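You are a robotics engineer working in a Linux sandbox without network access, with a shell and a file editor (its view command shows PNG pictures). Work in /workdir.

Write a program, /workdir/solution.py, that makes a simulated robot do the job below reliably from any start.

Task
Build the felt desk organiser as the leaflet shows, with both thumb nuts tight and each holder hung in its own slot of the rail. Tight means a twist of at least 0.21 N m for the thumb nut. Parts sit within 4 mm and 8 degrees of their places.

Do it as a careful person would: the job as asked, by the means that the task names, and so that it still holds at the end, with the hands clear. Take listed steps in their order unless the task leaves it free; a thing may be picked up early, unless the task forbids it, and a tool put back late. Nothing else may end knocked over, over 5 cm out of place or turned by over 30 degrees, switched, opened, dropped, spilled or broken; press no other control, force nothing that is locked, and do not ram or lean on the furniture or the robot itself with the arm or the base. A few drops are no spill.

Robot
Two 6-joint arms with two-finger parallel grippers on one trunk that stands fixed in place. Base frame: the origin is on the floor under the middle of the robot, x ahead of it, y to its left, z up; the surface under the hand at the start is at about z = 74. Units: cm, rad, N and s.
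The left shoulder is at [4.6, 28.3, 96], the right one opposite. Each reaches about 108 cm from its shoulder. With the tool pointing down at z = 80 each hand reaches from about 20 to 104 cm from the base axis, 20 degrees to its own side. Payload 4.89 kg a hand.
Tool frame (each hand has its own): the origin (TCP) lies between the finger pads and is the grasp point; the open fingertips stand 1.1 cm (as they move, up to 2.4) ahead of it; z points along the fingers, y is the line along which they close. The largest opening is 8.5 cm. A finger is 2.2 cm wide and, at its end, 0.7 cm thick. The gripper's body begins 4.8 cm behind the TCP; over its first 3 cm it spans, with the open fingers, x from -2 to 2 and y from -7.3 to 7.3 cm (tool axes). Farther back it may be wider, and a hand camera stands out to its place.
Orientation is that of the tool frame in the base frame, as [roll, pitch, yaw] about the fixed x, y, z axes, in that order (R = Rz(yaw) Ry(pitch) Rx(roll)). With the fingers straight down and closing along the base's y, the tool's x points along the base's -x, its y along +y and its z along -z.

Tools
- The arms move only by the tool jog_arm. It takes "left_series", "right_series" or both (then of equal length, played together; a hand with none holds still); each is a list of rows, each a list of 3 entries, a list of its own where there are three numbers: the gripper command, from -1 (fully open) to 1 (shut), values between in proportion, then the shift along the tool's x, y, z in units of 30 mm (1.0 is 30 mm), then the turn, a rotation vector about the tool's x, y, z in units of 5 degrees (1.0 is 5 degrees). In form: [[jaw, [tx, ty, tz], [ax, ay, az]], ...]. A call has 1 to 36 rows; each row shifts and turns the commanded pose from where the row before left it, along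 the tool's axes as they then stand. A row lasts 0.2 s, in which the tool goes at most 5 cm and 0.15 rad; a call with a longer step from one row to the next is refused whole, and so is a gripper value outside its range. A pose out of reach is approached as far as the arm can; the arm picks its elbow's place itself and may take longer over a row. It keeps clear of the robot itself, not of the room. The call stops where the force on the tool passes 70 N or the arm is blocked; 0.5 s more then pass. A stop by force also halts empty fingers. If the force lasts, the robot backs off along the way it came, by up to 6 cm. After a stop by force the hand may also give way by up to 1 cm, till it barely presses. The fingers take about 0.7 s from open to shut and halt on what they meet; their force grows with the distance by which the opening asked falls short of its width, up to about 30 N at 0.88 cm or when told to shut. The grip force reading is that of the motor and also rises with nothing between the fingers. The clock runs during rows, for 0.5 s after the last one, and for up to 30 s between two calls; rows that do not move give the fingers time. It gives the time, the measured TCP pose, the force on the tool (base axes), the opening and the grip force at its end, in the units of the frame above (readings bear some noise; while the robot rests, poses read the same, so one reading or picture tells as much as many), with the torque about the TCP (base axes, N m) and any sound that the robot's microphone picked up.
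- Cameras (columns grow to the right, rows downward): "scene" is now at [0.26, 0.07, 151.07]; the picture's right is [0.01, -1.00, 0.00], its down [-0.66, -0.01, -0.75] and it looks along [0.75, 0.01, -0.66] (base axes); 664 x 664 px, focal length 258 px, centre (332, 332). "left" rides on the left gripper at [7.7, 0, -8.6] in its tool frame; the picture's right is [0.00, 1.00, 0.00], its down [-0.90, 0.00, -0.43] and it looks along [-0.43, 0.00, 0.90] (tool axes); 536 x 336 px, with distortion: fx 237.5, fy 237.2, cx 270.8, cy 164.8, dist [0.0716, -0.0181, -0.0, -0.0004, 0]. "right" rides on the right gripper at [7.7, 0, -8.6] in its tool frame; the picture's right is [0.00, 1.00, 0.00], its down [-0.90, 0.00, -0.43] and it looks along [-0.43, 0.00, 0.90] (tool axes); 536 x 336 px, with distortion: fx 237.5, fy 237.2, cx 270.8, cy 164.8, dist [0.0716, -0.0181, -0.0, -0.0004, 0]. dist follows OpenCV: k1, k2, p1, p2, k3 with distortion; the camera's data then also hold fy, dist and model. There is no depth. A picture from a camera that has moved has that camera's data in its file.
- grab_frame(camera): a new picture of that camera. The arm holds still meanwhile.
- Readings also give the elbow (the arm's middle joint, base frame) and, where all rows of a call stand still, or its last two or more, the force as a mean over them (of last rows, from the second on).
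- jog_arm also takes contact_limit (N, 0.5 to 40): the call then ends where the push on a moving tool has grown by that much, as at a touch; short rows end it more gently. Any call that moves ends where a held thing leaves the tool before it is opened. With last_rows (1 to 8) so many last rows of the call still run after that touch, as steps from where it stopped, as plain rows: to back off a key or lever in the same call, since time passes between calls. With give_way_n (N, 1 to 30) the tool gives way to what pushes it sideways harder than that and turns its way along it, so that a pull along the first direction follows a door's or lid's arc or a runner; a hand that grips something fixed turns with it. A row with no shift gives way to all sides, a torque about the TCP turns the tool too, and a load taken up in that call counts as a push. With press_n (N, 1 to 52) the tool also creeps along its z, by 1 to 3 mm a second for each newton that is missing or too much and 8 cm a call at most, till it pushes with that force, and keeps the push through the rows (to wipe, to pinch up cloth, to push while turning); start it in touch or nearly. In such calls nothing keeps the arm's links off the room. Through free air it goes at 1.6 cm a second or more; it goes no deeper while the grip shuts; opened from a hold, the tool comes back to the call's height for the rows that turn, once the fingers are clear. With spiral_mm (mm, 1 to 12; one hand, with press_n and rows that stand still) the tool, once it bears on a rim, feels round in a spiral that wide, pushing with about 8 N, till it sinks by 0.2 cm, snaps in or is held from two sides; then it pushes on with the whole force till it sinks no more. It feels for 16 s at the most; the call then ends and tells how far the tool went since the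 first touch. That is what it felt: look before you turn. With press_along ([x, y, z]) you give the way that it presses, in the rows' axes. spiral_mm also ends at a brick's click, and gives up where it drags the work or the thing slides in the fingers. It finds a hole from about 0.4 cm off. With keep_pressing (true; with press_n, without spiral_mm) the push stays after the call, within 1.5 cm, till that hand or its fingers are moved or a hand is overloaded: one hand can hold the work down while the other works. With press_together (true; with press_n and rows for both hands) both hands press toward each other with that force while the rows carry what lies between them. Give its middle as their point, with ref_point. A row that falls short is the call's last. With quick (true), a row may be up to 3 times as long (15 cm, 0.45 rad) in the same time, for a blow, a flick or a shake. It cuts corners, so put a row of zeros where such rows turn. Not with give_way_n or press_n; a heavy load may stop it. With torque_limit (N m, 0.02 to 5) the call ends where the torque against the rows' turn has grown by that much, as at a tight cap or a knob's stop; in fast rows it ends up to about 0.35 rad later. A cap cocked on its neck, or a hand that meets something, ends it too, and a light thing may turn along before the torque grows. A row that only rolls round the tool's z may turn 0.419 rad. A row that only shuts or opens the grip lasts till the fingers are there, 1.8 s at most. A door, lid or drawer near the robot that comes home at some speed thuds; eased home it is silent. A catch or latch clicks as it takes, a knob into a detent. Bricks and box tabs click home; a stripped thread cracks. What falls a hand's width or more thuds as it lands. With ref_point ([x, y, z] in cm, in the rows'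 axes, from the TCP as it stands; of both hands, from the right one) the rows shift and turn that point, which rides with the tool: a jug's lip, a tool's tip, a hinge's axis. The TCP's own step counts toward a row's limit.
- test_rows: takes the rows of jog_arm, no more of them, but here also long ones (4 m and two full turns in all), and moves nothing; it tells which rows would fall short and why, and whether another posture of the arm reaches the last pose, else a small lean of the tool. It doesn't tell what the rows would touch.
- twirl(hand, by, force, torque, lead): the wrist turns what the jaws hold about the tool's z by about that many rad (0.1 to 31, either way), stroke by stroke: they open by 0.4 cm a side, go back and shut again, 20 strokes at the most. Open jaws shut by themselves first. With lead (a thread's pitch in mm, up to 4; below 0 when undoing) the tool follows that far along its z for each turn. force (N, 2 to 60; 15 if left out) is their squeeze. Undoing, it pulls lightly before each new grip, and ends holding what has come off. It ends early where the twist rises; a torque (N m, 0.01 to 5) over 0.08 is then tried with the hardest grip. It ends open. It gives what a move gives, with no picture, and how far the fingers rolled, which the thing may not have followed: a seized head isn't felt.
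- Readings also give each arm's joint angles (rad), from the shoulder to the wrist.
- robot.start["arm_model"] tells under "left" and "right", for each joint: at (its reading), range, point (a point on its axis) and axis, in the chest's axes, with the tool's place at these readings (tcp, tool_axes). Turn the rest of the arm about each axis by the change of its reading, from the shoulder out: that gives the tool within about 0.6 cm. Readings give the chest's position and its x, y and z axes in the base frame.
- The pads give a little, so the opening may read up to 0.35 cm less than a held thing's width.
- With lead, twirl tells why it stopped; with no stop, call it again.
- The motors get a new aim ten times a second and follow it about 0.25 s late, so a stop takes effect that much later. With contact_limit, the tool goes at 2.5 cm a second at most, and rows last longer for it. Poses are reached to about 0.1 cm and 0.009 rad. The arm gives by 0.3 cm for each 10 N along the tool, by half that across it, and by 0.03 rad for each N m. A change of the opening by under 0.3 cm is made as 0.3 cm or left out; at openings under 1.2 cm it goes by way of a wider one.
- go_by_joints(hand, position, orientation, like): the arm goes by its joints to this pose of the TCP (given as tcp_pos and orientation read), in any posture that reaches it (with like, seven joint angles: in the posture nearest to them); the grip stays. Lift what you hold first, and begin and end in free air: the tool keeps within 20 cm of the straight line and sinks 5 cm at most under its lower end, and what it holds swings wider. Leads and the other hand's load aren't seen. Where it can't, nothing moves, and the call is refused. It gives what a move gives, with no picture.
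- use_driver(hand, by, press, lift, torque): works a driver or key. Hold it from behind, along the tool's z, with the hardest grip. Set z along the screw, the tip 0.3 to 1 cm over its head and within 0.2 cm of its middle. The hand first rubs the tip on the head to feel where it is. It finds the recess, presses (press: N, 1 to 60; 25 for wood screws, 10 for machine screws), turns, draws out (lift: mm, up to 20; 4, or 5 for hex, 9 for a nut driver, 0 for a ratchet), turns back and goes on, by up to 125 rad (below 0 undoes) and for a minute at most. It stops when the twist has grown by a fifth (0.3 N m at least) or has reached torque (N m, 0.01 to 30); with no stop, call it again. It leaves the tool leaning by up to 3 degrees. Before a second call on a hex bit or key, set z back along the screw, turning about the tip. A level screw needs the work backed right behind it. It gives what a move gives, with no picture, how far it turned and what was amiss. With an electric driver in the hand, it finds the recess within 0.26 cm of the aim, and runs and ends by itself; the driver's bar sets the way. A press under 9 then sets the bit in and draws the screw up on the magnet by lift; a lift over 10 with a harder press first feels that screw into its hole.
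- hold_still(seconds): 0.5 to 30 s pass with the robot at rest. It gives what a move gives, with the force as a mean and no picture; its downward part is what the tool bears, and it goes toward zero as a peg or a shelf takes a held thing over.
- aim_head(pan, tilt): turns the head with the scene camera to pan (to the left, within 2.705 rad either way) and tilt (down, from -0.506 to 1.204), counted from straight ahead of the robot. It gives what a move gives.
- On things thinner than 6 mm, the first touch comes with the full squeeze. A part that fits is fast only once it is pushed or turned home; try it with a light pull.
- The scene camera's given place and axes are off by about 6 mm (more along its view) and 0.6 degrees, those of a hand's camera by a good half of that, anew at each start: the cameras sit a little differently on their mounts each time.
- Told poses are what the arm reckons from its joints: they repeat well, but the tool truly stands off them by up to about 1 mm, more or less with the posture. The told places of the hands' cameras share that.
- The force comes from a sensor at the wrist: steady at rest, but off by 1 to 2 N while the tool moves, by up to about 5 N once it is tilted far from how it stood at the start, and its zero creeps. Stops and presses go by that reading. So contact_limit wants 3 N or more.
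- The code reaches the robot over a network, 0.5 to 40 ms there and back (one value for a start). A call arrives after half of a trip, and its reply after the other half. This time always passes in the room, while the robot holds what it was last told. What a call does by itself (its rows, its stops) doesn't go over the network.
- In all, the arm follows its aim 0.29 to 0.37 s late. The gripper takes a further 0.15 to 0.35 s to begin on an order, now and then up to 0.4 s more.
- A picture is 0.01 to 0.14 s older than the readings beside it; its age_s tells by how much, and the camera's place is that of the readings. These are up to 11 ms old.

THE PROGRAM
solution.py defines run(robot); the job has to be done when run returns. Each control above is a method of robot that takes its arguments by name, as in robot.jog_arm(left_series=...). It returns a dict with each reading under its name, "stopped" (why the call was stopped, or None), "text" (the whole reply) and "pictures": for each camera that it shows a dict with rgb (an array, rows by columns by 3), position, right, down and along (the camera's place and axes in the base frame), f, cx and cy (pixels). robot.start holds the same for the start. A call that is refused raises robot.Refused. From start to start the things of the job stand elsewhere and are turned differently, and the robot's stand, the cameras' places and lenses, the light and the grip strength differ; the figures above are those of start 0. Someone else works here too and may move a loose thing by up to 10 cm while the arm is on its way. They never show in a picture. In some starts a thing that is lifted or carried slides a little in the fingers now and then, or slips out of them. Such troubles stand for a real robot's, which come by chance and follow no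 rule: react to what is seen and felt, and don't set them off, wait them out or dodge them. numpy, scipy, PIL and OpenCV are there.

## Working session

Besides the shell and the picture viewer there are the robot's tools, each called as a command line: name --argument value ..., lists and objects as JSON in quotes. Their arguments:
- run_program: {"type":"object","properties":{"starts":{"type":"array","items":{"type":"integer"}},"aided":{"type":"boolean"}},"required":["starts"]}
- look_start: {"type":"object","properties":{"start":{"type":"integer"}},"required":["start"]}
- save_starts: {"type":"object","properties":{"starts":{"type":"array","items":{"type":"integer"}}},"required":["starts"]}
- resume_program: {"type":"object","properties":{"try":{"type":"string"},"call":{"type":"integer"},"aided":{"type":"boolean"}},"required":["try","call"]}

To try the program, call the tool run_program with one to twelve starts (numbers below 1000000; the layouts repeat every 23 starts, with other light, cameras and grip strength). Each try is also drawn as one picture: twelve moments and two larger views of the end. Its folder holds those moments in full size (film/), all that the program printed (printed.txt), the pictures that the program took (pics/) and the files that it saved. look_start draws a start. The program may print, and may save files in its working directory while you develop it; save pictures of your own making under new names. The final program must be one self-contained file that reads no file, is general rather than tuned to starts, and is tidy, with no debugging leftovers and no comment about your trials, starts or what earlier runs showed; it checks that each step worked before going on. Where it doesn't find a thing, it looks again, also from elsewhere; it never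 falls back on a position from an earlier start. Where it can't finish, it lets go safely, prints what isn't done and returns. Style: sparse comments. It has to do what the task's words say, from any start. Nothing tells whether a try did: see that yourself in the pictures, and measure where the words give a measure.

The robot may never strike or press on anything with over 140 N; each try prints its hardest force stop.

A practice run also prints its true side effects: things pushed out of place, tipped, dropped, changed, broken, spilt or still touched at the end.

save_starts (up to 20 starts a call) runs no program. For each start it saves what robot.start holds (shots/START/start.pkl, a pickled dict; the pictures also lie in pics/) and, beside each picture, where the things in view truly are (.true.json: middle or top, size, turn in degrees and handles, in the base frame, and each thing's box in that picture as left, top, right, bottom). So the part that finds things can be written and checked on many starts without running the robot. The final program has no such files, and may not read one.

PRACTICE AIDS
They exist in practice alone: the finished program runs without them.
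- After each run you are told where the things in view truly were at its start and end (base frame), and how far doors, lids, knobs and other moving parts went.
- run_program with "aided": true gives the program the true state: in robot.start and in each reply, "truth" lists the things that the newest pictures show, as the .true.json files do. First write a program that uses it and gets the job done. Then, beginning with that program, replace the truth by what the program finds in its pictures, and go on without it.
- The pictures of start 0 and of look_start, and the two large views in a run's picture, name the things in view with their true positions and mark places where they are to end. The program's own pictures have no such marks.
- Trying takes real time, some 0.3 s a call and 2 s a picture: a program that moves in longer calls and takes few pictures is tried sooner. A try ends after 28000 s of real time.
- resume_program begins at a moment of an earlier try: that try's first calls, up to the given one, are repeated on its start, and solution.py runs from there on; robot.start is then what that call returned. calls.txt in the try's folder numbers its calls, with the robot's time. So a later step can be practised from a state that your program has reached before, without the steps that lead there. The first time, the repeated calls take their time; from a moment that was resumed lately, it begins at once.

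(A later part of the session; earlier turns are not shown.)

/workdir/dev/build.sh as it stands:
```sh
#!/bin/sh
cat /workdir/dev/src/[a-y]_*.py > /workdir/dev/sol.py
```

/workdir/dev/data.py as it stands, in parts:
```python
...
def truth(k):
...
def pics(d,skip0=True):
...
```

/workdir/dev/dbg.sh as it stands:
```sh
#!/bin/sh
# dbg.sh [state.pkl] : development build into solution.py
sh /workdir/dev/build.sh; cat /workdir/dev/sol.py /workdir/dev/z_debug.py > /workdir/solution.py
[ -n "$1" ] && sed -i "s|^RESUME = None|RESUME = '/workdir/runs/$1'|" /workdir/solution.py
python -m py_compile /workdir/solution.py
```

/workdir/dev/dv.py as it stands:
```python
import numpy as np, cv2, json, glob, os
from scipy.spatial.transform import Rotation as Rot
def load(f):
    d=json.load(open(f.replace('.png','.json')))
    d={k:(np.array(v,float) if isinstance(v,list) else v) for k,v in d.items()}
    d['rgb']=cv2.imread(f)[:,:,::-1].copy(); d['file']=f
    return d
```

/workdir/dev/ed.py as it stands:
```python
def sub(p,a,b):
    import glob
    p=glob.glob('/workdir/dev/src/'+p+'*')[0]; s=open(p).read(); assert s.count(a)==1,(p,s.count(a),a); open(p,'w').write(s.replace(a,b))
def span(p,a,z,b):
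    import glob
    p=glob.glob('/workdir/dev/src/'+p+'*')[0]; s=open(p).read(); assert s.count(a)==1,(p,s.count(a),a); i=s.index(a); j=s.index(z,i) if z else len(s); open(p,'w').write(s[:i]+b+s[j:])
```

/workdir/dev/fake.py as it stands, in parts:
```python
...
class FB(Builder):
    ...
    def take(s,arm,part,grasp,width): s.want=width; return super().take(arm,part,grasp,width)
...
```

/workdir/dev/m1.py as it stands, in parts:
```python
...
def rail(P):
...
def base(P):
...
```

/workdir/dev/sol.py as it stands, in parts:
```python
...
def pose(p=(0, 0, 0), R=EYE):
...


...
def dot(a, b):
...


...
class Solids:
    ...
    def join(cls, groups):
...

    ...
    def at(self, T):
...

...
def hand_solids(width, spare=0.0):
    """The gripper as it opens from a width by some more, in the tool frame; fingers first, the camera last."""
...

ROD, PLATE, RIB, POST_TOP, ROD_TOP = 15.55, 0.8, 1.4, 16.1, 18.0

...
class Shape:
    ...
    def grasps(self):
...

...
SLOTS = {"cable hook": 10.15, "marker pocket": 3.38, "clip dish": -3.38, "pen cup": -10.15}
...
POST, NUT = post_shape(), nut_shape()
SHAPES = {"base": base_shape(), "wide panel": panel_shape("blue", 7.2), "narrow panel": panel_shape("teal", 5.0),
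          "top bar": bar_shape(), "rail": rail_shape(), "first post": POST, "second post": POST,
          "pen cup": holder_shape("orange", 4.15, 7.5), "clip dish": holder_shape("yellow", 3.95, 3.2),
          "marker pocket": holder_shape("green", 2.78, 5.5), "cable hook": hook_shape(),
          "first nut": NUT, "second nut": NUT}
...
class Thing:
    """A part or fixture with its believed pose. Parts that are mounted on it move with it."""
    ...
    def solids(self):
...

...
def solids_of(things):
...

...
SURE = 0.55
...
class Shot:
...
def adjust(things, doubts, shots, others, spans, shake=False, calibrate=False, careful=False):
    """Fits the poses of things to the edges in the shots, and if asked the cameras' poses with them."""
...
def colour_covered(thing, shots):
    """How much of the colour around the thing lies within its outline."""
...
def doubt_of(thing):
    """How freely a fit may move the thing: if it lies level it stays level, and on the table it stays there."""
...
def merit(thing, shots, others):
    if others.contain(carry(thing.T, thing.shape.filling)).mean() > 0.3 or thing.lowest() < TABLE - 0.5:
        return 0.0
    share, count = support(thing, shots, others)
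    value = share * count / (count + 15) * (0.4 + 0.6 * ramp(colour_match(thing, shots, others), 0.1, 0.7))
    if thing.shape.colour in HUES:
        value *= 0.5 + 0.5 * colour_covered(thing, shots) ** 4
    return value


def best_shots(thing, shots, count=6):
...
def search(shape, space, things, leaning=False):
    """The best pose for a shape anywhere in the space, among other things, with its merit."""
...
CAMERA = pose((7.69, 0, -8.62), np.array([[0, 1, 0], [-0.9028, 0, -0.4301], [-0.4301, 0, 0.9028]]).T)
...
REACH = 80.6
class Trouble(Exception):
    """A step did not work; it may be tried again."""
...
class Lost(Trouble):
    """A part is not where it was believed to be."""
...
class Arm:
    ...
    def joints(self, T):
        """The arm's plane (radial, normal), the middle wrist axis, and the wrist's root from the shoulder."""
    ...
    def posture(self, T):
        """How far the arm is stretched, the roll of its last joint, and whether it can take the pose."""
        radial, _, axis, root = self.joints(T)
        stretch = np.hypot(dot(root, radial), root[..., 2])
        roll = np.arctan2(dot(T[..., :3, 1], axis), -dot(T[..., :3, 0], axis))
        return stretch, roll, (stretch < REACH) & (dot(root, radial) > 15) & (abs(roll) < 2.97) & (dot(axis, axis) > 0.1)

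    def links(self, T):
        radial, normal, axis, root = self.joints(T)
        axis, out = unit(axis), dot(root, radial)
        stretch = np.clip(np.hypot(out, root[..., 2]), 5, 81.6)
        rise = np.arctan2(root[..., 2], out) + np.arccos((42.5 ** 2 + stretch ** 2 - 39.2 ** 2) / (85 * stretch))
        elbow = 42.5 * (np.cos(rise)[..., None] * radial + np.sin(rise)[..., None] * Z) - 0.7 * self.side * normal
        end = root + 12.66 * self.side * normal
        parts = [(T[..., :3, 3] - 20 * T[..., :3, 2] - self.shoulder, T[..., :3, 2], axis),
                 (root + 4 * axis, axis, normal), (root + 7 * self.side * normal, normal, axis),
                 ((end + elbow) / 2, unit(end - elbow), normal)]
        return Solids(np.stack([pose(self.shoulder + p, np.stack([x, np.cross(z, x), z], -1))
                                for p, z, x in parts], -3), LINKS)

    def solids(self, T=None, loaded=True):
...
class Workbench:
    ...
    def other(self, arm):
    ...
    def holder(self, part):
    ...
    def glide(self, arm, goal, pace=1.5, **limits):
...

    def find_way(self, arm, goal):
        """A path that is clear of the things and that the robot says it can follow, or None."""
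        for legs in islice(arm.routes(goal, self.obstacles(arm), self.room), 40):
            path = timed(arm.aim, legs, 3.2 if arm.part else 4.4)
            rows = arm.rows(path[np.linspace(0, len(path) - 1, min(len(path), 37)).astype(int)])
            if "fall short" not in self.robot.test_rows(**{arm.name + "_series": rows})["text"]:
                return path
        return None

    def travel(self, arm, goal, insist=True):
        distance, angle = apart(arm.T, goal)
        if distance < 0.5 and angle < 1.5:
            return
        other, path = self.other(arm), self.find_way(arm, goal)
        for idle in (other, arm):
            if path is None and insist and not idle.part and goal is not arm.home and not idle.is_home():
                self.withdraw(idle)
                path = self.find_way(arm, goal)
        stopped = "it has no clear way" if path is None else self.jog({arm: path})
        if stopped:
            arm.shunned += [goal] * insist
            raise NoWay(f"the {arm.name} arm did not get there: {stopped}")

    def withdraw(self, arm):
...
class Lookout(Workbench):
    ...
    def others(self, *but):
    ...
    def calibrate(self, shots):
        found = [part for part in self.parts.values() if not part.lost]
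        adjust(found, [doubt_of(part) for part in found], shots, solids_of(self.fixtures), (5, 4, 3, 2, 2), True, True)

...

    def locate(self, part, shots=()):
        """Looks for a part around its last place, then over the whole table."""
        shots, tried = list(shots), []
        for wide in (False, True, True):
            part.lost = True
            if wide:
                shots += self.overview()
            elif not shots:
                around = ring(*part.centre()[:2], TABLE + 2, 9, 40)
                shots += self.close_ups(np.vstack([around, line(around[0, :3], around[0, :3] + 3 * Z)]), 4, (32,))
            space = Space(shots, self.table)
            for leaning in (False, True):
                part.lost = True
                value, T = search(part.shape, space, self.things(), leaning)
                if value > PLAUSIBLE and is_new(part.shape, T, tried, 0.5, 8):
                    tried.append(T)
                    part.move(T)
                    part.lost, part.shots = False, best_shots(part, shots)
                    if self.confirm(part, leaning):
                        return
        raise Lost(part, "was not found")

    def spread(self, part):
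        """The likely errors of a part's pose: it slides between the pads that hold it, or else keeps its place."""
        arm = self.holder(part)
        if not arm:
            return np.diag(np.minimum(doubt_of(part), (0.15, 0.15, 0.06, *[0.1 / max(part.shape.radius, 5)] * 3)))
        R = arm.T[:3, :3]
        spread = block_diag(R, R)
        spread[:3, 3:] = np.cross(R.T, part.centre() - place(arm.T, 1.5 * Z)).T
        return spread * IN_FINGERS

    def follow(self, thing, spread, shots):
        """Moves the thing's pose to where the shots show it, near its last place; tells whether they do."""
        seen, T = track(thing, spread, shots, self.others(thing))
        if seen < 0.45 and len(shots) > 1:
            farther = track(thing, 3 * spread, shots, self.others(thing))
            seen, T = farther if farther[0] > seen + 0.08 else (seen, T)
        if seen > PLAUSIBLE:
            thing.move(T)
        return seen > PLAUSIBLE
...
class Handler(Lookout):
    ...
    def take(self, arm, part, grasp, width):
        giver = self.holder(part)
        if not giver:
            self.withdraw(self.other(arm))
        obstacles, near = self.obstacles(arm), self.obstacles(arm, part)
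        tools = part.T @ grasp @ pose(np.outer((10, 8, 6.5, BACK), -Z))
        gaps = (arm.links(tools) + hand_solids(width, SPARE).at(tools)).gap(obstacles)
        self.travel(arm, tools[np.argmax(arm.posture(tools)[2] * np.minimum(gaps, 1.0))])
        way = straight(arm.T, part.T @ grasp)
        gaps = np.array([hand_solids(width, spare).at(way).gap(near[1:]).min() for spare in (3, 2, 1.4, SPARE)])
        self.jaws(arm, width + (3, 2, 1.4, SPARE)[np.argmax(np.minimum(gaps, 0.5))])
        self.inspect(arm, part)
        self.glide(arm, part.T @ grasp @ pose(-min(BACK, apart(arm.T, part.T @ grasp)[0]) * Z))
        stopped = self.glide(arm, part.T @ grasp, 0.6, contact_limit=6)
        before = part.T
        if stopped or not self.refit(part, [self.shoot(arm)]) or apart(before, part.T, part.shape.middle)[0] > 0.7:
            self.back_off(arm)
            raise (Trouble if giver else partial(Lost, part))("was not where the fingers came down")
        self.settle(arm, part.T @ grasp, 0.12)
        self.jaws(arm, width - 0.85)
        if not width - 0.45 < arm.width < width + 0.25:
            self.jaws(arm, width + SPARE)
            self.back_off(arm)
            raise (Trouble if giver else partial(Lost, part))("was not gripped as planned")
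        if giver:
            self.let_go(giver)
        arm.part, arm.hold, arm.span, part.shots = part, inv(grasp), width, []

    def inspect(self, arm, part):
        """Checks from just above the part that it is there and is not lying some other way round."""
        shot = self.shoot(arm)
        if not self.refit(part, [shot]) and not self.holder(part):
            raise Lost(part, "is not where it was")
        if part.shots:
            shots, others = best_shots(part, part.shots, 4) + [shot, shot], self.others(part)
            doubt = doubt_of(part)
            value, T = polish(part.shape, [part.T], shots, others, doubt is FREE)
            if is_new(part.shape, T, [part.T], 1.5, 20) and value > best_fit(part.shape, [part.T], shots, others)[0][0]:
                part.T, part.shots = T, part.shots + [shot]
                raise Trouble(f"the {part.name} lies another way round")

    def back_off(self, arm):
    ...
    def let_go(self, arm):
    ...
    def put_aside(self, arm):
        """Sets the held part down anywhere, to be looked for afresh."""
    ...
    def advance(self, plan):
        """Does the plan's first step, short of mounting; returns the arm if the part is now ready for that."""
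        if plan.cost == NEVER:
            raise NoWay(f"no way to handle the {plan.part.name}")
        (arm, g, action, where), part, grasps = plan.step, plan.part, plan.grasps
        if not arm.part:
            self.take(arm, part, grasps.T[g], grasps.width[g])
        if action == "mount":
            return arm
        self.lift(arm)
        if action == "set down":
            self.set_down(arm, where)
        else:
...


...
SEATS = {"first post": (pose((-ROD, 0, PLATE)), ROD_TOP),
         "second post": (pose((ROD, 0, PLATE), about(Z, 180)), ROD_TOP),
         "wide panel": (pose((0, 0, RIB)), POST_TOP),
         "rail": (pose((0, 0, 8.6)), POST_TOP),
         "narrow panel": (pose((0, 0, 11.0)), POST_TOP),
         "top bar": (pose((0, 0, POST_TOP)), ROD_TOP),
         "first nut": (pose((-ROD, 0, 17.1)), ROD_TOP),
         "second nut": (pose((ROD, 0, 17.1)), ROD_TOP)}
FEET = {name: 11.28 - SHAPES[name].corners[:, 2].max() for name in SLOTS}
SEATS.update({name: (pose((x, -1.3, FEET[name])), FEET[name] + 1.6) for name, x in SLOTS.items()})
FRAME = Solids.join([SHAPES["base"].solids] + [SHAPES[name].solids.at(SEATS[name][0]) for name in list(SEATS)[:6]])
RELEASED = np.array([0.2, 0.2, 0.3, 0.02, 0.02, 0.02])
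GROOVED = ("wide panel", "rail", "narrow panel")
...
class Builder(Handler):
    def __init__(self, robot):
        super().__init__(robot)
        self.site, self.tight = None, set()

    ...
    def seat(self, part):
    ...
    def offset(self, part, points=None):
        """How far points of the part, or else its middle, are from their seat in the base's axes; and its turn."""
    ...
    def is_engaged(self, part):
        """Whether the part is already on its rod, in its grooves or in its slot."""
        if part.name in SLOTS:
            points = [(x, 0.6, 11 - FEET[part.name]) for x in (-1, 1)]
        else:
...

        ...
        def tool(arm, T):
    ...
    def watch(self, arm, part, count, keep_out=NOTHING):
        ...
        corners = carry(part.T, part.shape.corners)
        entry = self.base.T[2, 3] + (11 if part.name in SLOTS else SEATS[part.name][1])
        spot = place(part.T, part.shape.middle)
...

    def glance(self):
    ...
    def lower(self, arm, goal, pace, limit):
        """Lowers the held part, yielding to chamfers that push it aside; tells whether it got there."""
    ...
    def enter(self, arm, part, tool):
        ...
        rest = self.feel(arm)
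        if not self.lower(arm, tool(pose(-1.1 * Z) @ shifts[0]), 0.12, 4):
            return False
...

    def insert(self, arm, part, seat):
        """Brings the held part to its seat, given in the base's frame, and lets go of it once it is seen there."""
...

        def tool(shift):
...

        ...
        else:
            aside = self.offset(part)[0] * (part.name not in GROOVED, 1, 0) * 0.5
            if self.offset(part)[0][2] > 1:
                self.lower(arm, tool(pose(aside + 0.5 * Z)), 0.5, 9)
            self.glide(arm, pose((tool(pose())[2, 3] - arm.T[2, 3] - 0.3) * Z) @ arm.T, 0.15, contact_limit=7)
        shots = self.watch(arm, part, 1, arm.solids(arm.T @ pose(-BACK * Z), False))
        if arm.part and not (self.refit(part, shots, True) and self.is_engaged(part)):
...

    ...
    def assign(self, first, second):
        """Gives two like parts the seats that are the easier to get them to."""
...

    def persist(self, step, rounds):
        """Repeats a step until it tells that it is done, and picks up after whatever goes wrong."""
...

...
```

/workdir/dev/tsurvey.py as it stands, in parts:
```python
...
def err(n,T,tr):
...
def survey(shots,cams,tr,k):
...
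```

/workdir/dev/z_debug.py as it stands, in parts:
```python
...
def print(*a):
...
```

```bash
cd /workdir/dev; export OMP_NUM_THREADS=1 OPENBLAS_NUM_THREADS=1; python - <<'E'
from ed import *
sub('b_','15.55, 0.8, 1.4, 16.1, 18.0','15.55, 0.9, 1.5, 16.2, 18.1')
sub('g_','(pose((0, 0, 8.6)), POST_TOP)','(pose((0, 0, 8.7)), POST_TOP)')
sub('g_','(pose((0, 0, 11.0)), POST_TOP)','(pose((0, 0, 11.1)), POST_TOP)')
sub('g_','(pose((-ROD, 0, 17.1)), ROD_TOP)','(pose((-ROD, 0, 17.2)), ROD_TOP)')
sub('g_','(pose((ROD, 0, 17.1)), ROD_TOP)','(pose((ROD, 0, 17.2)), ROD_TOP)')
sub('g_','FEET = {name: 11.28 - SHAPES','RAIL_TOP = 11.1\nFEET = {name: RAIL_TOP + 0.28 - SHAPES')
sub('g_','(x, 0.6, 11 - FEET[part.name])','(x, 0.6, RAIL_TOP - FEET[part.name])')
sub('g_','(11 if part.name in SLOTS else','(RAIL_TOP if part.name in SLOTS else')
sub('g_','RELEASED = np.array([0.2, 0.2, 0.3, 0.02, 0.02, 0.02])','RELEASED = np.array([0.2, 0.2, 0.3, 0.04, 0.02, 0.02])')
sub('d_','''        radial, _, axis, root = self.joints(T)
        stretch = np.hypot(dot(root, radial), root[..., 2])
        roll = np.arctan2(dot(T[..., :3, 1], axis), -dot(T[..., :3, 0], axis))
        return stretch, roll, (stretch < REACH) & (dot(root, radial) > 15) & (abs(roll) < 2.97) & (dot(axis, axis) > 0.1)
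''','''        radial, normal, axis, root = self.joints(T)
        stretch = np.hypot(dot(root, radial), root[..., 2])
        roll = np.arctan2(dot(T[..., :3, 1], axis), -dot(T[..., :3, 0], axis))
        lean = self.side * dot(T[..., :3, 2], normal)
        ok = (stretch < REACH) & (dot(root, radial) > 15) & (abs(roll) < 2.97) & (lean < 0.8) & (lean > -0.94)
        return stretch, roll, ok
''')
sub('d_','''    def find_way(self, arm, goal):''','''    def find_way(self, arm, goal, tries):''')
sub('d_','self.room), 40):','self.room), tries):')
sub('d_','other, path = self.other(arm), self.find_way(arm, goal)','other, path = self.other(arm), self.find_way(arm, goal, 25 if insist else 4)')
sub('d_','''                path = self.find_way(arm, goal)''','''                path = self.find_way(arm, goal, 25)''')
E
grep -n "RELEASED" src/*.py; cat runs 2>/dev/null; grep -E "survey|^# [0-9]+   " ../runs/015_start5/log.txt | cut -c1-220; ls ../runs/015_start5/pics | head -40; tail -3 ../runs/015_start*/printed.txt
```

```text
src/g_building.py:17:RELEASED = np.array([0.2, 0.2, 0.3, 0.04, 0.02, 0.02])
src/g_building.py:260:        if not self.refit(part, self.glance(), True, RELEASED):
# 31 survey [('leaflet', [118.0, -19.0, 85.0]), ('peg holder', [88.0, -38.0, 76.0]), ('stranger', [86.0, -70.0, 75.0])] [[0.262, 0.123, 0.649, -0.006, -0.004, -0.007], [-0.043, 0.0, -0.225, 0.001, 0.001, -0.002]]
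# 31   base [80.9, -13.0, 74.4] merit 0.73 err[-0.05, -0.12, 0.05] yaw-78.2/-78.0 tilt0.0/0
# 31   wide panel [84.2, 26.6, 77.6] merit 0.63 err[0.02, 0.07, -0.8] yaw7.8/8.0 tilt0.0/0
# 31   narrow panel [84.8, 22.1, 76.5] merit 0.68 err[0.04, -0.04, -0.8] yaw7.9/8.0 tilt0.0/0
# 31   top bar [86.8, 8.5, 74.6] merit 0.40 err[3.85, -0.58, 0.1] yaw-3.0/-3.0 tilt0.0/0
# 31   rail [85.5, 17.2, 75.6] merit 0.59 err[-0.02, 0.01, -0.39] yaw7.8/8.0 tilt0.0/0
# 31   first post [87.5, -35.5, 83.4] merit 0.76 err[-0.0, -0.13, 0.0] yaw-89.9/-90.0 tilt0.0/0
# 31   second post [87.5, -42.0, 83.4] merit 0.75 err[0.0, -0.13, 0.01] yaw-90.2/-90.0 tilt0.0/0
# 31   pen cup [99.2, -24.6, 77.8] merit 0.69 err[0.07, -0.19, 0.05] yaw-174.1/-174.0 tilt0.0/0
# 31   clip dish [66.3, -21.5, 75.6] merit 0.64 err[-0.01, -0.12, -0.0] yaw35.6/35.0 tilt0.0/0
# 31   marker pocket [96.1, -15.0, 76.7] merit 0.59 err[-0.02, -0.14, 0.05] yaw-126.6/-127.0 tilt0.0/0
# 31   cable hook [73.0, -36.9, 76.5] merit 0.72 err[0.01, -0.14, -0.0] yaw145.9/146.0 tilt0.0/0
# 31   first nut [78.4, -39.4, 74.8] merit 0.74 err[-0.02, -0.14, -0.0] yaw-9.9/10.0 tilt0.0/0
# 31   second nut [82.9, -51.3, 74.8] merit 0.72 err[-0.05, -0.11, -0.0] yaw31.2/171.0 tilt0.0/0
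000_left.json
000_left.png
000_right.json
000_right.png
000_scene.json
000_scene.png
003_left.json
003_left.png
006_left.json
006_left.png
008_left.json
008_left.png
011_left.json
011_left.png
013_left.json
013_left.png
016_left.json
016_left.png
020_right.json
020_right.png
022_right.json
022_right.png
024_right.json
024_right.png
027_right.json
027_right.png
029_right.json
029_right.png
032_right.json
032_right.png
036_left.json
036_left.png
039_left.json
039_left.png
044_right.json
044_right.png
048_right.json
048_right.png
056_right.json
056_right.pngtail: option used in invalid context -- 3
```

```bash
cd /workdir/dev; export OMP_NUM_THREADS=1 OPENBLAS_NUM_THREADS=1; python - <<'E'
from ed import *
sub('g_','RELEASED = np.array([0.2, 0.2, 0.3, 0.04, 0.02, 0.02])\n','')
sub('g_','self.glance(), True, RELEASED):','self.glance(), True, np.r_[0.2, 0.2, 0.3, [0.2 / part.shape.radius] * 3]):')
sub('e_','''        adjust(found, [doubt_of(part) for part in found], shots, solids_of(self.fixtures), (5, 4, 3, 2, 2), True, True)''',
'''        doubts = [doubt_of(part) + (0, 0, 0.5 * (7 < part.shape.radius < 16), 0, 0, 0) for part in found]
        adjust(found, doubts, shots, solids_of(self.fixtures), (5, 4, 3, 2, 2), True, True)''')
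E
sh build.sh; cat > ts.py <<'E'
# ts.py RUN[:npics] ... : the real survey on recorded overview pictures
from data import *
import re
from tsurvey import err
class Off(Builder):
    def __init__(s,d,n):
        s.left,s.right=s.arms=Arm('left'),Arm('right'); s.parts={k:Thing(k,v) for k,v in SHAPES.items()}; s.base=s.parts['base']; s.fixtures=[]; s.misses=0; s.rec=[]; s.asked=[]
        for name,p in pics(d)[:n]:
            u,_,vt=np.linalg.svd(np.array([p[k] for k in('right','down','along')]).T); T=pose(p['position'],u@vt)@inv(CAMERA)
            a=getattr(s,name); o=s.other(a); o.T=o.home
            s.rec.append(Shot(p,a.camera,hand_solids(8.5)[:-1].at(T)+o.solids()))
    def overview(s): return s.rec
    def confirm(s,part,leaning=False): s.asked.append(part.name); return True
    def locate(s,part,shots=()): s.asked.append('LOST '+part.name)
def go(a):
    d,_,n=a.partition(':'); k=int(re.search(r'start(\d+)',d)[1]); t0=time.time()
    b=Off('/workdir/runs/'+d,int(n or 12)); b.survey(); tr=truth(k); out=''
    for th in b.parts.values():
        if th.lost: continue
        e=err(th.name,th.T,tr); m=merit(th,th.shots,b.others(th))
        bad=e[0]>.3 or e[1]>(9 if th.shape is NUT else 3)
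        if bad or m<SURE: out+=f'{th.name} {m:.2f}'+(f' !!!{e[2].round(2)},{e[1]:.0f}' if bad else "")+'; '
    print(a,[f.name[:4] for f in b.fixtures],[x.camera.error[:3].round(2).tolist() for x in b.arms],round(time.time()-t0),'s',out,[x for x in b.asked if 'LOST' in x],flush=True)
    return b
if __name__=='__main__':
    for a in sys.argv[1:]: go(a)
E
python -c "
from data import *
print({k:round(v.radius,1) for k,v in SHAPES.items()})"; (python ts.py 015_start5 015_start1 > f1.txt &  python ts.py 015_start4 016_start0 > f2.txt; wait); cat f1.txt f2.txt
```

```text
{'base': np.float64(23.9), 'wide panel': np.float64(14.8), 'narrow panel': np.float64(14.6), 'top bar': np.float64(16.7), 'rail': np.float64(14.5), 'first post': np.float64(7.9), 'second post': np.float64(7.9), 'pen cup': np.float64(4.8), 'clip dish': np.float64(3.4), 'marker pocket': np.float64(3.8), 'cable hook': np.float64(3.7), 'first nut': np.float64(2.1), 'second nut': np.float64(2.1)}
015_start5 ['leaf', 'peg ', 'slot', 'stra'] [[0.16, 0.73, 0.43], [-0.05, 0.05, -0.36]] 43 s rail 0.70 !!![-0.03  0.06  0.03],180;  []
015_start1 ['leaf', 'leaf', 'peg ', 'slot', 'stra'] [[0.13, -0.08, -0.4], [0.5, 0.3, -0.3]] 49 s  []
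015_start4 ['leaf', 'leaf', 'peg ', 'slot', 'stra'] [[0.03, 0.29, -0.12], [0.41, -0.13, -0.57]] 49 s  []
016_start0 ['leaf', 'leaf', 'slot', 'stra', 'stra', 'stra', 'stra', 'stra', 'stra'] [[0.03, -0.0, -0.55], [0.0, 0.14, -0.48]] 56 s base 0.36 !!![ -5.16 -75.14   0.  ],12; top bar 0.22 !!![17.35 -8.99  0.56],88; rail 0.36 !!![ 6.14  2.62 -0.87],180; second post 0.25 !!![-3.58 20.38 -6.63],90; first nut 0.00 !!![32.84 10.38  1.28],90; second nut 0.41 !!![31.66  9.28  1.86],90;  ['LOST wide panel', 'LOST narrow panel', 'LOST first post', 'LOST pen cup', 'LOST clip dish', 'LOST marker pocket', 'LOST cable hook']
```

```bash
cd /workdir/dev; export OMP_NUM_THREADS=1 OPENBLAS_NUM_THREADS=1; python - <<'E'
from ed import *
sub('c_','''        value *= 0.5 + 0.5 * colour_covered(thing, shots) ** 4
    return value
''','''        value *= 0.5 + 0.5 * colour_covered(thing, shots) ** 4
    upright = (thing.T @ thing.shape.twins)[:, 2, 2].max() > 0.9
    return value if upright else 0.92 * value
''')
sub('g_','''            aside = self.offset(part)[0] * (part.name not in GROOVED, 1, 0) * 0.5
            if self.offset(part)[0][2] > 1:
                self.lower(arm, tool(pose(aside + 0.5 * Z)), 0.5, 9)
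            self.glide(arm, pose((tool(pose())[2, 3] - arm.T[2, 3] - 0.3) * Z) @ arm.T, 0.15, contact_limit=7)
''','''            self.seat_down(arm, part, tool)
''')
sub('g_','''    def insert(self, arm, part, seat):''','''    def seat_down(self, arm, part, tool):
        """Lowers the entered part till just over its seat. The felt is soft and a push would wedge the rail."""
        x, y, z = self.offset(part)[0]
        if z > 1:
            self.lower(arm, tool(pose((0 if part.name in GROOVED else x / 2, y / 2, 0.6))), 0.5, 9)
        drop = 0.2 if part.name in SLOTS else 0.06
        sink = arm.T[2, 3] - tool(pose(drop * Z))[2, 3]
        self.glide(arm, pose(-sink * Z) @ arm.T, 0.15, contact_limit=4 + 2 * min(self.misses, 2))

    def insert(self, arm, part, seat):''')
sub('g_','''        if not self.lower(arm, tool(pose(-1.1 * Z) @ shifts[0]), 0.12, 4):''','''        if not self.lower(arm, tool(pose(-1.1 * Z) @ shifts[0]), 0.12, 3 if part.name in SLOTS else 4):''')
span('g_','    def persist(self',None,'''    def locate(self, part, shots=()):
        """A part that was last seen in the frame is looked for there first."""
        if self.site is not None and part is not self.base and self.is_engaged(part):
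            part.lost, part.shots = False, []
            if self.confirm(part, True):
                return
        super().locate(part, shots)

    def persist(self, step, rounds):
        """Repeats a step until it tells that it is done, and picks up after whatever goes wrong."""
        troubles = 0
        while rounds and troubles < 9:
            rounds -= 1
            try:
                for part in self.parts.values():
                    if part.lost and part not in self.given_up:
                        self.locate(part)
                if step():
                    return True
            except (Trouble, self.robot.Refused) as trouble:
                print(trouble)
                troubles += 1
        return False

    def let_be(self):
        """Sets down whatever is held and draws both hands back."""
        for arm in self.arms:
            if arm.part and self.is_engaged(arm.part):
                self.let_go(arm)
            elif arm.part:
                self.put_aside(arm)
        for arm in sorted(self.arms, key=lambda arm: -arm.T[2, 3]):
            self.withdraw(arm)
        return True

    def build(self):
        """Does the leaflet's steps in their order, as far as they can be done."""
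        self.survey()
        if not self.base.mounted:
            self.persist(self.prepare, 30)
        for name in SEATS:
            part = self.parts[name]
            if part in self.base.mounted:
                continue
            if name.startswith("first"):
                self.assign(part, self.parts[name.replace("first", "second")])
            if not self.persist(partial(self.mount, part), 20):
                if name not in SLOTS and part.shape is not NUT:
                    return
                self.given_up.add(part)
                self.persist(self.let_be, 3)


def run(robot):
    builder = Builder(robot)
    try:
        builder.build()
    except Trouble as trouble:
        print(trouble)
    builder.given_up = set(builder.parts.values())
    builder.persist(builder.let_be, 4)
    missing = [name for name in SEATS if builder.parts[name] not in builder.base.mounted]
    print("Not done: " + ", ".join(missing) if missing else "The organiser is built.")
''')
sub('g_','self.site, self.tight = None, set()','self.site, self.tight, self.given_up = None, set(), set()')
sub('f_','''        if not arm.part:
            self.take(arm, part, grasps.T[g], grasps.width[g])
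''','''        if not arm.part:
            self.take(arm, part, grasps.T[g], grasps.width[g])
''')
sub('f_','''            self.back_off(arm)
            raise (Trouble if giver else partial(Lost, part))("was not where the fingers came down")
''','''            self.miss(arm, part, "was not where the fingers came down")
''')
sub('f_','''            self.back_off(arm)
            raise (Trouble if giver else partial(Lost, part))("was not gripped as planned")
''','''            self.miss(arm, part, "was not gripped as planned")
''')
sub('f_','''    def inspect(self, arm, part):''','''    def miss(self, arm, part, how):
        arm.shunned.append(arm.T)
        self.back_off(arm)
        raise Trouble(f"the {part.name} {how}") if self.holder(part) else Lost(part, how)

    def inspect(self, arm, part):''')
E
sh dbg.sh; cat fake.py; cat fall.sh
```

```text
"""kinematic fake robot; vision replaced by truth"""
from data import *
import sol, traceback
class Refused(Exception): pass
class Fake:
    Refused=Refused
    def __init__(s,k):
        s.start=pickle.load(open(f'/workdir/shots/{k%23}/start.pkl','rb')); s.o=dict(s.start,stopped=None); s.calls=0; s.t=0; s.pics=0; s.b=None; s.worst=9
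        s.T={n:pose(s.o[n+'_tcp_pos'],Rotation.from_euler('xyz',s.o[n+'_orientation']).as_matrix()) for n in('left','right')}
    def jog_arm(s,left_series=None,right_series=None,**k):
        s.calls+=1
        for n,rows in(('left',left_series),('right',right_series)):
            if not rows: continue
            assert len(rows)<=36
            arm=getattr(s.b,n); path=[]
            for j,t,a in rows:
                assert -1<=j<=1 and norm(t)*3<=5.0 and norm(a)*np.radians(5)<=.15,(j,t,a)
                s.T[n]=s.T[n]@pose(np.array(t)*3,rot(np.radians(a)*5)); path.append(s.T[n])
            st,ro,ok=arm.posture(np.array(path))
            if st.max()>81.3 or abs(ro).max()>3.04: print('   !!unreachable',n,st.max().round(1),abs(ro).max().round(2),[f.name for f in traceback.extract_stack()[-6:-2]])
            w=(1-j)*4.25
            s.o[n+'_opening']=w if w>=s.o[n+'_opening'] and not arm.part else max(w,s.stop(arm,w))
            s.o[n+'_tcp_pos']=s.T[n][:3,3]; s.o[n+'_orientation']=Rotation.from_matrix(s.T[n][:3,:3]).as_euler('xyz')
        s.t+=.2*len(left_series or right_series)+.5
        s.o['stopped']=None; return dict(s.o)
    def stop(s,arm,w):
        if arm.part: return arm.span
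        f=[f.name for f in traceback.extract_stack()]
        return (.56 if w==0 and 'drag' in f else s.b.want if 'take' in f and w<s.b.want else 0)
    def twirl(s,hand,**k): s.o[hand+'_opening']=3.6; return dict(s.o,text='',stopped='torque')
    def test_rows(s,**k): return {'text':'every row is in reach'}
    def hold_still(s,**k): s.t+=1; return dict(s.o)
class FB(Builder):
    def __init__(s,r,k):
        r.b=s; s.k=k; super().__init__(r); s.steps=[]
    def shoot(s,arm): s.robot.pics+=1; return None
    def refit(s,part,shots,wb=False,doubt=None):
        if doubt is RELEASED: part.T=s.seat(part)
        return True
    def watch(s,arm,part,n,*a):
        r=super().watch(arm,part,n,*a)
        if len(r)<=n: s.steps.append(f'VIEWS{len(r)-1}/{n}')
        return r
    def inspect(s,*a): s.robot.pics+=1
    def take(s,arm,part,grasp,width): s.want=width; return super().take(arm,part,grasp,width)
    def set_down(s,arm,T):
        part=arm.part; super().set_down(arm,T)
    def verify(s,part): part.T=s.seat(part); s.robot.pics+=2
    def advance(s,plan):
        if plan.step: 
            arm,g,act,wh=plan.step; T=(plan.part.T@plan.grasps.T[g])
            s.steps.append(f'{plan.part.name.split()[-1]}:{arm.name[0]}{"" if act=="mount" else act.split()[0].upper()}{plan.cost:.1f}')
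        return super().advance(plan)
    def drag(s,site):
        s.steps.append(f'DRAG{s.base.T[:2,3].round().tolist()}->{site[:2,3].round().tolist()},{apart(site,s.base.T)[1]:.0f}'); super().drag(site)
    def survey(s):
        s.fixtures=[Thing('unseen',UNSEEN,pose())]
        n=len(s.overview()); 
        if n<12: print('  only',n,'views')
        tr=truth(s.k)
        if s.k==3: tr['rail']=nudged(tr['rail'],np.array([0,0,.5,0,.035,0]),tr['rail'][:3,3])
        for n,p in s.parts.items(): p.T=tr[n]; p.lost=False
        s.fixtures=[Thing('leaflet',LEAFLET,pose((max(107,s.base.T[0,3]+9),s.base.T[1,3],74),about(Z,-90)@about(X,-27)))]
        s.table=np.zeros(CELLS[:2],np.uint8); x0=min(p.centre()[0] for p in s.parts.values())-4
        s.table[int((x0-54)*2):,:int((s.parts['wide panel'].centre()[1]+8+72)*2)]=1
        class Sp:
            seen=np.full(CELLS,5)
            def ground(q,c): return np.ones(CELLS[:2])
        s.note_fixtures(Sp())
if __name__=='__main__':
  for k in map(int,sys.argv[1:]):
    t0=time.time(); r=Fake(k); b=FB(r,k)
    sol.print=lambda *a:(print('  ',*a) if 'in place' not in str(a[0]) and a[0]!='' else None)
    try: b.build(); ok='ok'
    except Trouble as e: ok='FAIL '+str(e)
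    print(k,ok,' '.join(b.steps),f'| calls {r.calls} t {r.t:.0f} pics {r.pics} cpu {time.time()-t0:.0f}',flush=True)
cd /workdir/dev; export OMP_NUM_THREADS=1 OPENBLAS_NUM_THREADS=1
(timeout 560 python fake.py 0 1 2 3 4 5 6 7 8 9 10 11 > f1.txt 2>&1 &  timeout 560 python fake.py 12 13 14 15 16 17 18 19 20 21 22 > f2.txt 2>&1; wait); cat f1.txt f2.txt | uniq | sed 's/panel/pan/g; s/pocket/poc/g; s/\.0//g; s/, /,/g; s/|.*//' | cut -c1-330
```

```bash
cd /workdir/dev; export OMP_NUM_THREADS=1 OPENBLAS_NUM_THREADS=1; sed -i 's/if doubt is RELEASED: part.T/if wb and doubt is not None: part.T/; s/try: b.build(); ok=.ok./try: b.build(); ok="ok" if len(b.base.mounted)==12 else "FAIL"/' fake.py; (timeout 500 python fake.py 0 3 > f1.txt 2>&1 & timeout 500 python fake.py 1 12 > f2.txt 2>&1; wait); cat f1.txt f2.txt | cut -c1-400
```

```text
0 ok nut:lSET6.4 DRAG[90.0, -4.0]->[81.0, -1.0],8 post:r2.8 post:r2.8 panel:l1.1 rail:l1.9 panel:l0.7 bar:l1.9 nut:l1.9 nut:r1.9 hook:l2.1 pocket:l1.0 dish:l2.4 cup:r2.3 | calls 266 t 690 pics 127 cpu 17
3 ok cup:lSET5.5 pocket:rSET5.2 hook:lSET6.6 DRAG[89.0, -2.0]->[77.0, -2.0],0 post:r2.4 post:r3.1 panel:l0.4 rail:l6.3 panel:l0.5 bar:l2.1 nut:rSET6.4 nut:l1.9 nut:r1.9 hook:l2.1 pocket:l0.9 dish:l2.9 cup:l2.3 | calls 305 t 774 pics 136 cpu 18
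1 ok dish:rSET5.6 pocket:rSET6.0 hook:lSET8.7 DRAG[90.0, -6.0]->[72.0, -6.0],16 post:r1.5 post:r1.7 panel:l0.4 rail:l1.3 panel:l0.5 bar:l1.3 nut:r1.9 nut:rSET6.9 nut:r2.1 hook:l2.3 pocket:r1.4 dish:r2.0 cup:r2.3 | calls 306 t 779 pics 136 cpu 26
12 ok DRAG[91.0, 8.0]->[88.0, 8.0],8 post:l1.9 post:r1.5 panel:l2.1 rail:l3.4 panel:l1.3 bar:l3.0 nut:rSET8.5 nut:l2.6 nut:r4.4 hook:r2.1 pocket:l2.8 dish:l2.4 cup:l2.3 | calls 270 t 715 pics 127 cpu 14
```

run_program --starts '[23,24,26,35,28,32]' --aided true

```text
start 23: the program did not end by itself; ended at 42 s after 40 calls; force stops 0; side effects: none; picture: runs/021_start23/film.png
truly, at the start (base frame, cm): organiser base middle [88.2, -3.3, 83.0], turned -99.0 degrees; grooved post middle [94.9, -28.8, 83.4], turned -97.0 degrees; grooved post middle [94.1, -35.3, 83.4], turned -97.0 degrees; wide felt panel middle [87.8, 37.0, 78.4], turned 3.0 degrees; narrow felt panel middle [88.0, 32.6, 77.3], turned 3.0 degrees; slotted rail middle [88.2, 27.7, 76.0], turned 3.0 degrees; top bar middle [78.8, 20.4, 74.5], turned 0.0 degrees; pen cup middle [77.5, -34.7, 77.7], turned -103.0 degrees; clip dish middle [70.0, 12.1, 75.6], turned 168.0 degrees; marker pocket middle [67.9, -16.9, 76.7], turned 174.0 degrees; cable hook middle [69.3, 3.2, 76.5], turned -14.0 degrees; thumb nut middle [63.9, -31.2, 74.8], turned 176.0 degrees; thumb nut middle [73.2, -5.2, 74.8], turned 82.0 degrees; slotted holder middle [88.0, 32.6, 75.1], turned -87.0 degrees; peg holder middle [94.5, -31.9, 76.0], turned -97.0 degrees
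truly, at the end (base frame, cm): organiser base middle [88.2, -3.3, 83.0], turned -99.0 degrees; grooved post middle [94.9, -28.8, 83.4], turned -97.0 degrees; grooved post middle [94.1, -35.3, 83.4], turned -97.0 degrees; wide felt panel middle [87.8, 37.0, 78.4], turned 3.0 degrees; narrow felt panel middle [88.0, 32.6, 77.3], turned 3.0 degrees; slotted rail middle [88.2, 27.7, 76.0], turned 3.0 degrees; top bar middle [78.8, 20.4, 74.5], turned 0.0 degrees; pen cup middle [77.5, -34.7, 77.7], turned -103.0 degrees; clip dish middle [70.0, 12.1, 75.6], turned 168.0 degrees; marker pocket middle [67.9, -16.9, 76.7], turned 174.0 degrees; cable hook middle [69.3, 3.2, 76.5], turned -14.0 degrees; thumb nut middle [63.9, -31.2, 74.8], turned 176.0 degrees; thumb nut middle [73.2, -5.2, 74.8], turned 82.0 degrees; peg holder middle [94.5, -31.9, 76.0], turned -97.0 degrees; spear finial middle [70.5, -64.5, 75.5], turned 180.0 degrees; welcome sign middle [78.8, -66.0, 77.0], turned -90.0 degrees

start 24: the program did not end by itself; ended at 42 s after 40 calls; force stops 0; side effects: none; picture: runs/021_start24/film.png
truly, at the start (base frame, cm): organiser base middle [92.2, -5.5, 83.0], turned 106.0 degrees; grooved post middle [91.6, -33.7, 83.4], turned -99.0 degrees; grooved post middle [90.5, -40.1, 83.4], turned -99.0 degrees; wide felt panel middle [85.4, 29.7, 78.4], turned 3.0 degrees; narrow felt panel middle [85.7, 25.2, 77.3], turned 3.0 degrees; slotted rail middle [86.0, 20.3, 76.0], turned 3.0 degrees; top bar middle [87.0, 15.3, 74.5], turned 0.0 degrees; pen cup middle [79.4, -35.2, 77.7], turned 104.0 degrees; clip dish middle [70.7, -3.0, 75.6], turned -39.0 degrees; marker pocket middle [78.3, -6.2, 76.7], turned -162.0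 degrees; cable hook middle [77.0, -19.2, 76.5], turned 72.0 degrees; thumb nut middle [72.7, -41.3, 74.8], turned -24.0 degrees; thumb nut middle [77.2, -27.3, 74.8], turned -47.0 degrees; slotted holder middle [85.7, 25.2, 75.1], turned -87.0 degrees
truly, at the end (base frame, cm): organiser base middle [92.2, -5.5, 83.0], turned 106.0 degrees; grooved post middle [91.6, -33.7, 83.4], turned -99.0 degrees; grooved post middle [90.5, -40.1, 83.4], turned -99.0 degrees; wide felt panel middle [85.4, 29.7, 78.4], turned 3.0 degrees; narrow felt panel middle [85.7, 25.2, 77.3], turned 3.0 degrees; slotted rail middle [86.0, 20.3, 76.0], turned 3.0 degrees; top bar middle [87.0, 15.3, 74.5], turned 0.0 degrees; pen cup middle [79.4, -35.2, 77.7], turned 104.0 degrees; clip dish middle [70.7, -3.0, 75.6], turned -39.0 degrees; marker pocket middle [78.3, -6.2, 76.7], turned -162.0 degrees; cable hook middle [77.0, -19.2, 76.5], turned 72.0 degrees; thumb nut middle [72.7, -41.3, 74.8], turned -24.0 degrees; thumb nut middle [77.2, -27.3, 74.8], turned -47.0 degrees; peg holder middle [91.1, -36.7, 76.0], turned -99.0 degrees; spear finial middle [75.5, -69.5, 75.5], turned 180.0 degrees

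start 26: the program ran to its end; ended at 9622 s after 6283 calls; force stops 0; side effects: org base on the floor; org post0 on the floor; org post1 on the floor; org high on the floor; org rail on the floor; org bar on the floor; picture: runs/021_start26/film.png
truly, at the start (base frame, cm): organiser base middle [87.5, -2.3, 83.0], turned -89.0 degrees; grooved post middle [95.3, -28.1, 83.4], turned -89.0 degrees; grooved post middle [95.4, -34.6, 83.4], turned -89.0 degrees; wide felt panel middle [90.4, 35.6, 78.4], turned 0.0 degrees; narrow felt panel middle [90.3, 31.1, 77.3], turned 0.0 degrees; slotted rail middle [102.0, 26.2, 75.8], turned 0.0 degrees; top bar middle [84.6, 21.3, 74.5], turned 0.0 degrees; pen cup middle [77.2, 6.2, 77.7], turned -9.0 degrees; clip dish middle [65.5, 6.2, 75.6], turned -74.0 degrees; marker pocket middle [75.1, -15.1, 76.7], turned 52.0 degrees; cable hook middle [74.7, -8.0, 76.5], turned -88.0 degrees; thumb nut middle [68.6, -24.1, 74.8], turned -177.0 degrees; thumb nut middle [91.9, -42.6, 74.8], turned -5.0 degrees; spear finial middle [70.5, -64.5, 75.5], turned 180.0 degrees; peg holder middle [95.3, -31.2, 76.0], turned -89.0 degrees; welcome sign middle [78.8, -66.0, 77.0], turned -90.0 degrees
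truly, at the end (base frame, cm): organiser base middle [60.0, -50.5, 2.5], turned 68.0 degrees; grooved post middle [65.8, -36.5, 4.3], turned -112.0 degrees; grooved post middle [54.4, -64.5, 4.3], turned 68.0 degrees; wide felt panel middle [57.1, -49.2, 5.2], turned 68.0 degrees; narrow felt panel middle [64.7, -52.3, 2.8], turned -112.0 degrees; slotted rail middle [61.3, -50.9, 3.5], turned 68.0 degrees; top bar middle [67.3, -53.5, 2.0], turned 68.0 degrees; pen cup middle [64.8, 14.4, 77.7], turned -90.0 degrees; clip dish middle [65.5, 6.2, 75.6], turned -74.0 degrees; marker pocket middle [61.6, -15.3, 76.7], turned -118.0 degrees; cable hook middle [64.5, -6.9, 76.5], turned -150.0 degrees; thumb nut middle [74.8, -39.7, 1.5], turned -115.0 degrees
379 the top bar did not go in
431 the first nut was not where the fingers came down
535 the second nut did not go in
548 the base is not where it was
564 the second nut slipped out of the right hand
667 the base was not found
757 the base was not found
865 the base was not found
963 the base was not found
1065 the base was not found
1163 the base was not found
1261 the base was not found
1353 the base was not found
1451 the base was not found
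1543 the base was not found
1635 the base was not found
1749 the base was not found
1847 the base was not found
1939 the base was not found
2031 the base was not found
2133 the base was not found
2241 the base was not found
2345 the base was not found
2443 the base was not found
2541 the base was not found
2639 the base was not found
2731 the base was not found
2835 the base was not found
2933 the base was not found
3031 the base was not found
3137 the base was not found
3227 the base was not found
3335 the base was not found
3427 the base was not found
3519 the base was not found
3617 the base was not found
3721 the base was not found
3825 the base was not found
3927 the base was not found
4033 the base was not found
4134 the base was not found
4234 the base was not found
4326 the base was not found
4430 the base was not found
4522 the base was not found
4614 the base was not found
4714 the base was not found
4822 the base was not found
4926 the base was not found
5032 the base was not found
5147 the base was not found
5245 the base was not found
5337 the base was not found
5447 the base was not found
5555 the base was not found
5674 the base was not found
5772 the base was not found
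5870 the base was not found
5969 the base was not found
6069 the base was not found
6177 the base was not found
6279 the base was not found
6283 Not done: second nut, cable hook, marker pocket, clip dish, pen cup
calls 6283 clock 9622 wall 10861 cpu 2108

start 35: the program ran to its end; ended at 1774 s after 858 calls; force stops 0; side effects: none; picture: runs/021_start35/film.png
truly, at the start (base frame, cm): organiser base middle [88.7, 7.7, 83.0], turned -88.0 degrees; grooved post middle [74.9, -4.3, 83.4], turned -95.0 degrees; grooved post middle [74.4, -10.8, 83.4], turned -95.0 degrees; wide felt panel middle [82.6, 46.7, 78.4], turned 4.0 degrees; narrow felt panel middle [83.0, 42.2, 77.3], turned 4.0 degrees; slotted rail middle [83.3, 37.3, 76.0], turned 4.0 degrees; top bar middle [65.7, 13.3, 74.5], turned 90.0 degrees; pen cup middle [73.5, 5.0, 77.7], turned -19.0 degrees; clip dish middle [77.8, 23.0, 75.6], turned 12.0 degrees; marker pocket middle [73.5, 12.8, 76.7], turned 93.0 degrees; cable hook middle [69.3, -17.5, 76.5], turned 6.0 degrees; thumb nut middle [102.2, -13.2, 74.8], turned 62.0 degrees; thumb nut middle [93.3, -19.8, 74.8], turned -124.0 degrees; peg holder middle [74.6, -7.4, 76.0], turned -95.0 degrees
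truly, at the end (base frame, cm): organiser base middle [83.9, 19.4, 83.0], turned -95.0 degrees; grooved post middle [84.2, 4.1, 82.5], turned 85.0 degrees; grooved post middle [87.1, 34.3, 82.5], turned -95.0 degrees; wide felt panel middle [85.7, 19.1, 78.9], turned -96.0 degrees; narrow felt panel middle [85.6, 19.2, 87.3], turned -96.0 degrees; slotted rail middle [85.3, 19.2, 83.6], turned -96.0 degrees; top bar middle [85.7, 19.2, 90.7], turned -95.0 degrees; pen cup middle [83.8, 29.6, 81.2], turned -96.0 degrees; clip dish middle [83.1, 22.8, 83.3], turned -96.0 degrees; marker pocket middle [83.1, 16.1, 82.2], turned -96.0 degrees; cable hook middle [82.1, 9.3, 82.5], turned -96.0 degrees; thumb nut middle [84.2, 3.8, 92.0], turned -89.0 degrees; thumb nut middle [87.1, 34.6, 92.0], turned 176.0 degrees; spear finial middle [70.5, -54.5, 75.5], turned 180.0 degrees
130 the second post slipped out of the right hand
192 the wide panel is not where it was
289 the wide panel was not found
411 the narrow panel is not where it was
463 the narrow panel did not go down
858 The organiser is built.
calls 858 clock 1774 wall 2507 cpu 124

start 28: the program ran to its end; ended at 1541 s after 768 calls; force stops 0; side effects: none; picture: runs/021_start28/film.png
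truly, at the start (base frame, cm): organiser base middle [80.9, -13.0, 83.0], turned -78.0 degrees; grooved post middle [87.5, -35.4, 83.4], turned -90.0 degrees; grooved post middle [87.5, -41.9, 83.4], turned -90.0 degrees; wide felt panel middle [84.2, 26.5, 78.4], turned 8.0 degrees; narrow felt panel middle [84.8, 22.0, 77.3], turned 8.0 degrees; slotted rail middle [85.5, 17.2, 76.0], turned 8.0 degrees; top bar middle [82.9, 9.0, 74.5], turned -3.0 degrees; pen cup middle [99.2, -24.9, 77.7], turned -174.0 degrees; clip dish middle [66.1, -21.2, 75.6], turned 35.0 degrees; marker pocket middle [96.3, -15.1, 76.7], turned -127.0 degrees; cable hook middle [72.8, -37.1, 76.5], turned 146.0 degrees; thumb nut middle [78.4, -39.3, 74.8], turned 10.0 degrees; thumb nut middle [82.9, -51.2, 74.8], turned 171.0 degrees; slotted holder middle [84.8, 22.0, 75.1], turned -82.0 degrees; peg holder middle [87.5, -38.5, 76.0], turned -90.0 degrees
truly, at the end (base frame, cm): organiser base middle [69.2, -12.9, 83.0], turned -86.0 degrees; grooved post middle [71.9, -27.8, 82.5], turned 95.0 degrees; grooved post middle [69.9, 2.3, 82.5], turned -87.0 degrees; wide felt panel middle [70.9, -12.8, 79.0], turned 94.0 degrees; narrow felt panel middle [70.9, -12.8, 87.4], turned 94.0 degrees; slotted rail middle [70.5, -12.8, 83.6], turned -86.0 degrees; top bar middle [70.9, -12.7, 90.7], turned -86.0 degrees; pen cup middle [67.4, -2.9, 81.2], turned -86.0 degrees; clip dish middle [67.8, -9.6, 83.4], turned -86.0 degrees; marker pocket middle [68.9, -16.3, 82.3], turned -86.0 degrees; cable hook middle [69.1, -23.1, 82.5], turned -86.0 degrees; thumb nut middle [69.9, 2.7, 92.0], turned -128.0 degrees; thumb nut middle [72.0, -28.2, 92.0], turned 128.0 degrees
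280 the top bar was not where the fingers came down
768 The organiser is built.
calls 768 clock 1541 wall 2315 cpu 105

start 32: the program ran to its end; ended at 1770 s after 947 calls; force stops 0; side effects: none; picture: runs/021_start32/film.png
truly, at the start (base frame, cm): organiser base middle [86.9, -6.1, 83.0], turned 76.0 degrees; grooved post middle [96.0, -34.5, 83.4], turned -69.0 degrees; grooved post middle [98.4, -40.5, 83.4], turned -69.0 degrees; wide felt panel middle [83.0, 30.2, 78.4], turned 4.0 degrees; narrow felt panel middle [83.3, 25.7, 77.3], turned 4.0 degrees; slotted rail middle [83.7, 20.8, 76.0], turned 4.0 degrees; top bar middle [87.1, 14.6, 74.5], turned 0.0 degrees; pen cup middle [100.9, -22.5, 77.7], turned -5.0 degrees; clip dish middle [70.4, -10.1, 75.6], turned 81.0 degrees; marker pocket middle [71.3, 3.9, 76.7], turned 3.0 degrees; cable hook middle [70.6, -29.2, 76.5], turned 71.0 degrees; thumb nut middle [76.1, -42.7, 74.8], turned -51.0 degrees; thumb nut middle [81.2, -32.7, 74.8], turned -144.0 degrees; slotted holder middle [83.3, 25.7, 75.1], turned -86.0 degrees
truly, at the end (base frame, cm): organiser base middle [74.5, -7.9, 83.0], turned 92.0 degrees; grooved post middle [73.1, -23.0, 82.5], turned 92.0 degrees; grooved post middle [72.3, 7.2, 82.5], turned -89.0 degrees; wide felt panel middle [72.6, -7.9, 79.0], turned 92.0 degrees; narrow felt panel middle [72.7, -8.0, 87.4], turned 92.0 degrees; slotted rail middle [73.1, -8.0, 83.6], turned 92.0 degrees; top bar middle [72.7, -7.9, 90.7], turned 92.0 degrees; pen cup middle [75.8, -18.2, 81.2], turned 92.0 degrees; clip dish middle [75.7, -11.2, 83.4], turned 92.0 degrees; marker pocket middle [74.8, -4.7, 82.3], turned 92.0 degrees; cable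 hook middle [75.0, 2.1, 82.5], turned 92.0 degrees; thumb nut middle [73.1, -23.5, 92.0], turned 27.0 degrees; thumb nut middle [72.3, 7.5, 92.0], turned -156.0 degrees
863 the clip dish did not go down
947 The organiser is built.
calls 947 clock 1770 wall 2705 cpu 109
```

```bash
cd /workdir; free -m; ls runs/021_start23 | head -30; cat runs/021_start23/printed.txt | tail; tail -n 3 runs/021_start23/log.txt | cut -c1-200; tail -n 3 runs/021_start23/calls.txt; dmesg 2>/dev/null | tail -5; cat /sys/fs/cgroup/memory.max /sys/fs/cgroup/memory.events 2>/dev/null; du -sh runs/021*; df -h /workdir | tail -1
```

```text
               total        used        free      shared  buff/cache   available
Mem:            3984         369        3294          13         552        3614
Swap:              0           0           0
calls.txt
film
film.png
log.txt
pics
printed.txt
solution.py
  33 t35 look_from/travel r p[80.14, -32.08, 103.93] F[0.3, -0.3, 0.4] M[0.05, 0.03, 0.0] w8.51
  36 t38 look_from/travel r p[84.79, -35.23, 102.47] F[-0.4, 1.0, -0.3] M[-0.11, -0.04, -0.01] w8.51
  39 t42 look_from/travel r p[70.88, -37.14, 105.46] F[-0.5, 0.0, -0.2] M[0.01, -0.07, 0.0] w8.51
38 38.0 s test_rows
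39 41.7 s jog_arm
40 41.7 s grab_frame
6.7M	runs/021_start23
6.7M	runs/021_start24
607M	runs/021_start26
107M	runs/021_start28
144M	runs/021_start32
107M	runs/021_start35
/dev/vda        252G  3.1G   79G   4% /
```

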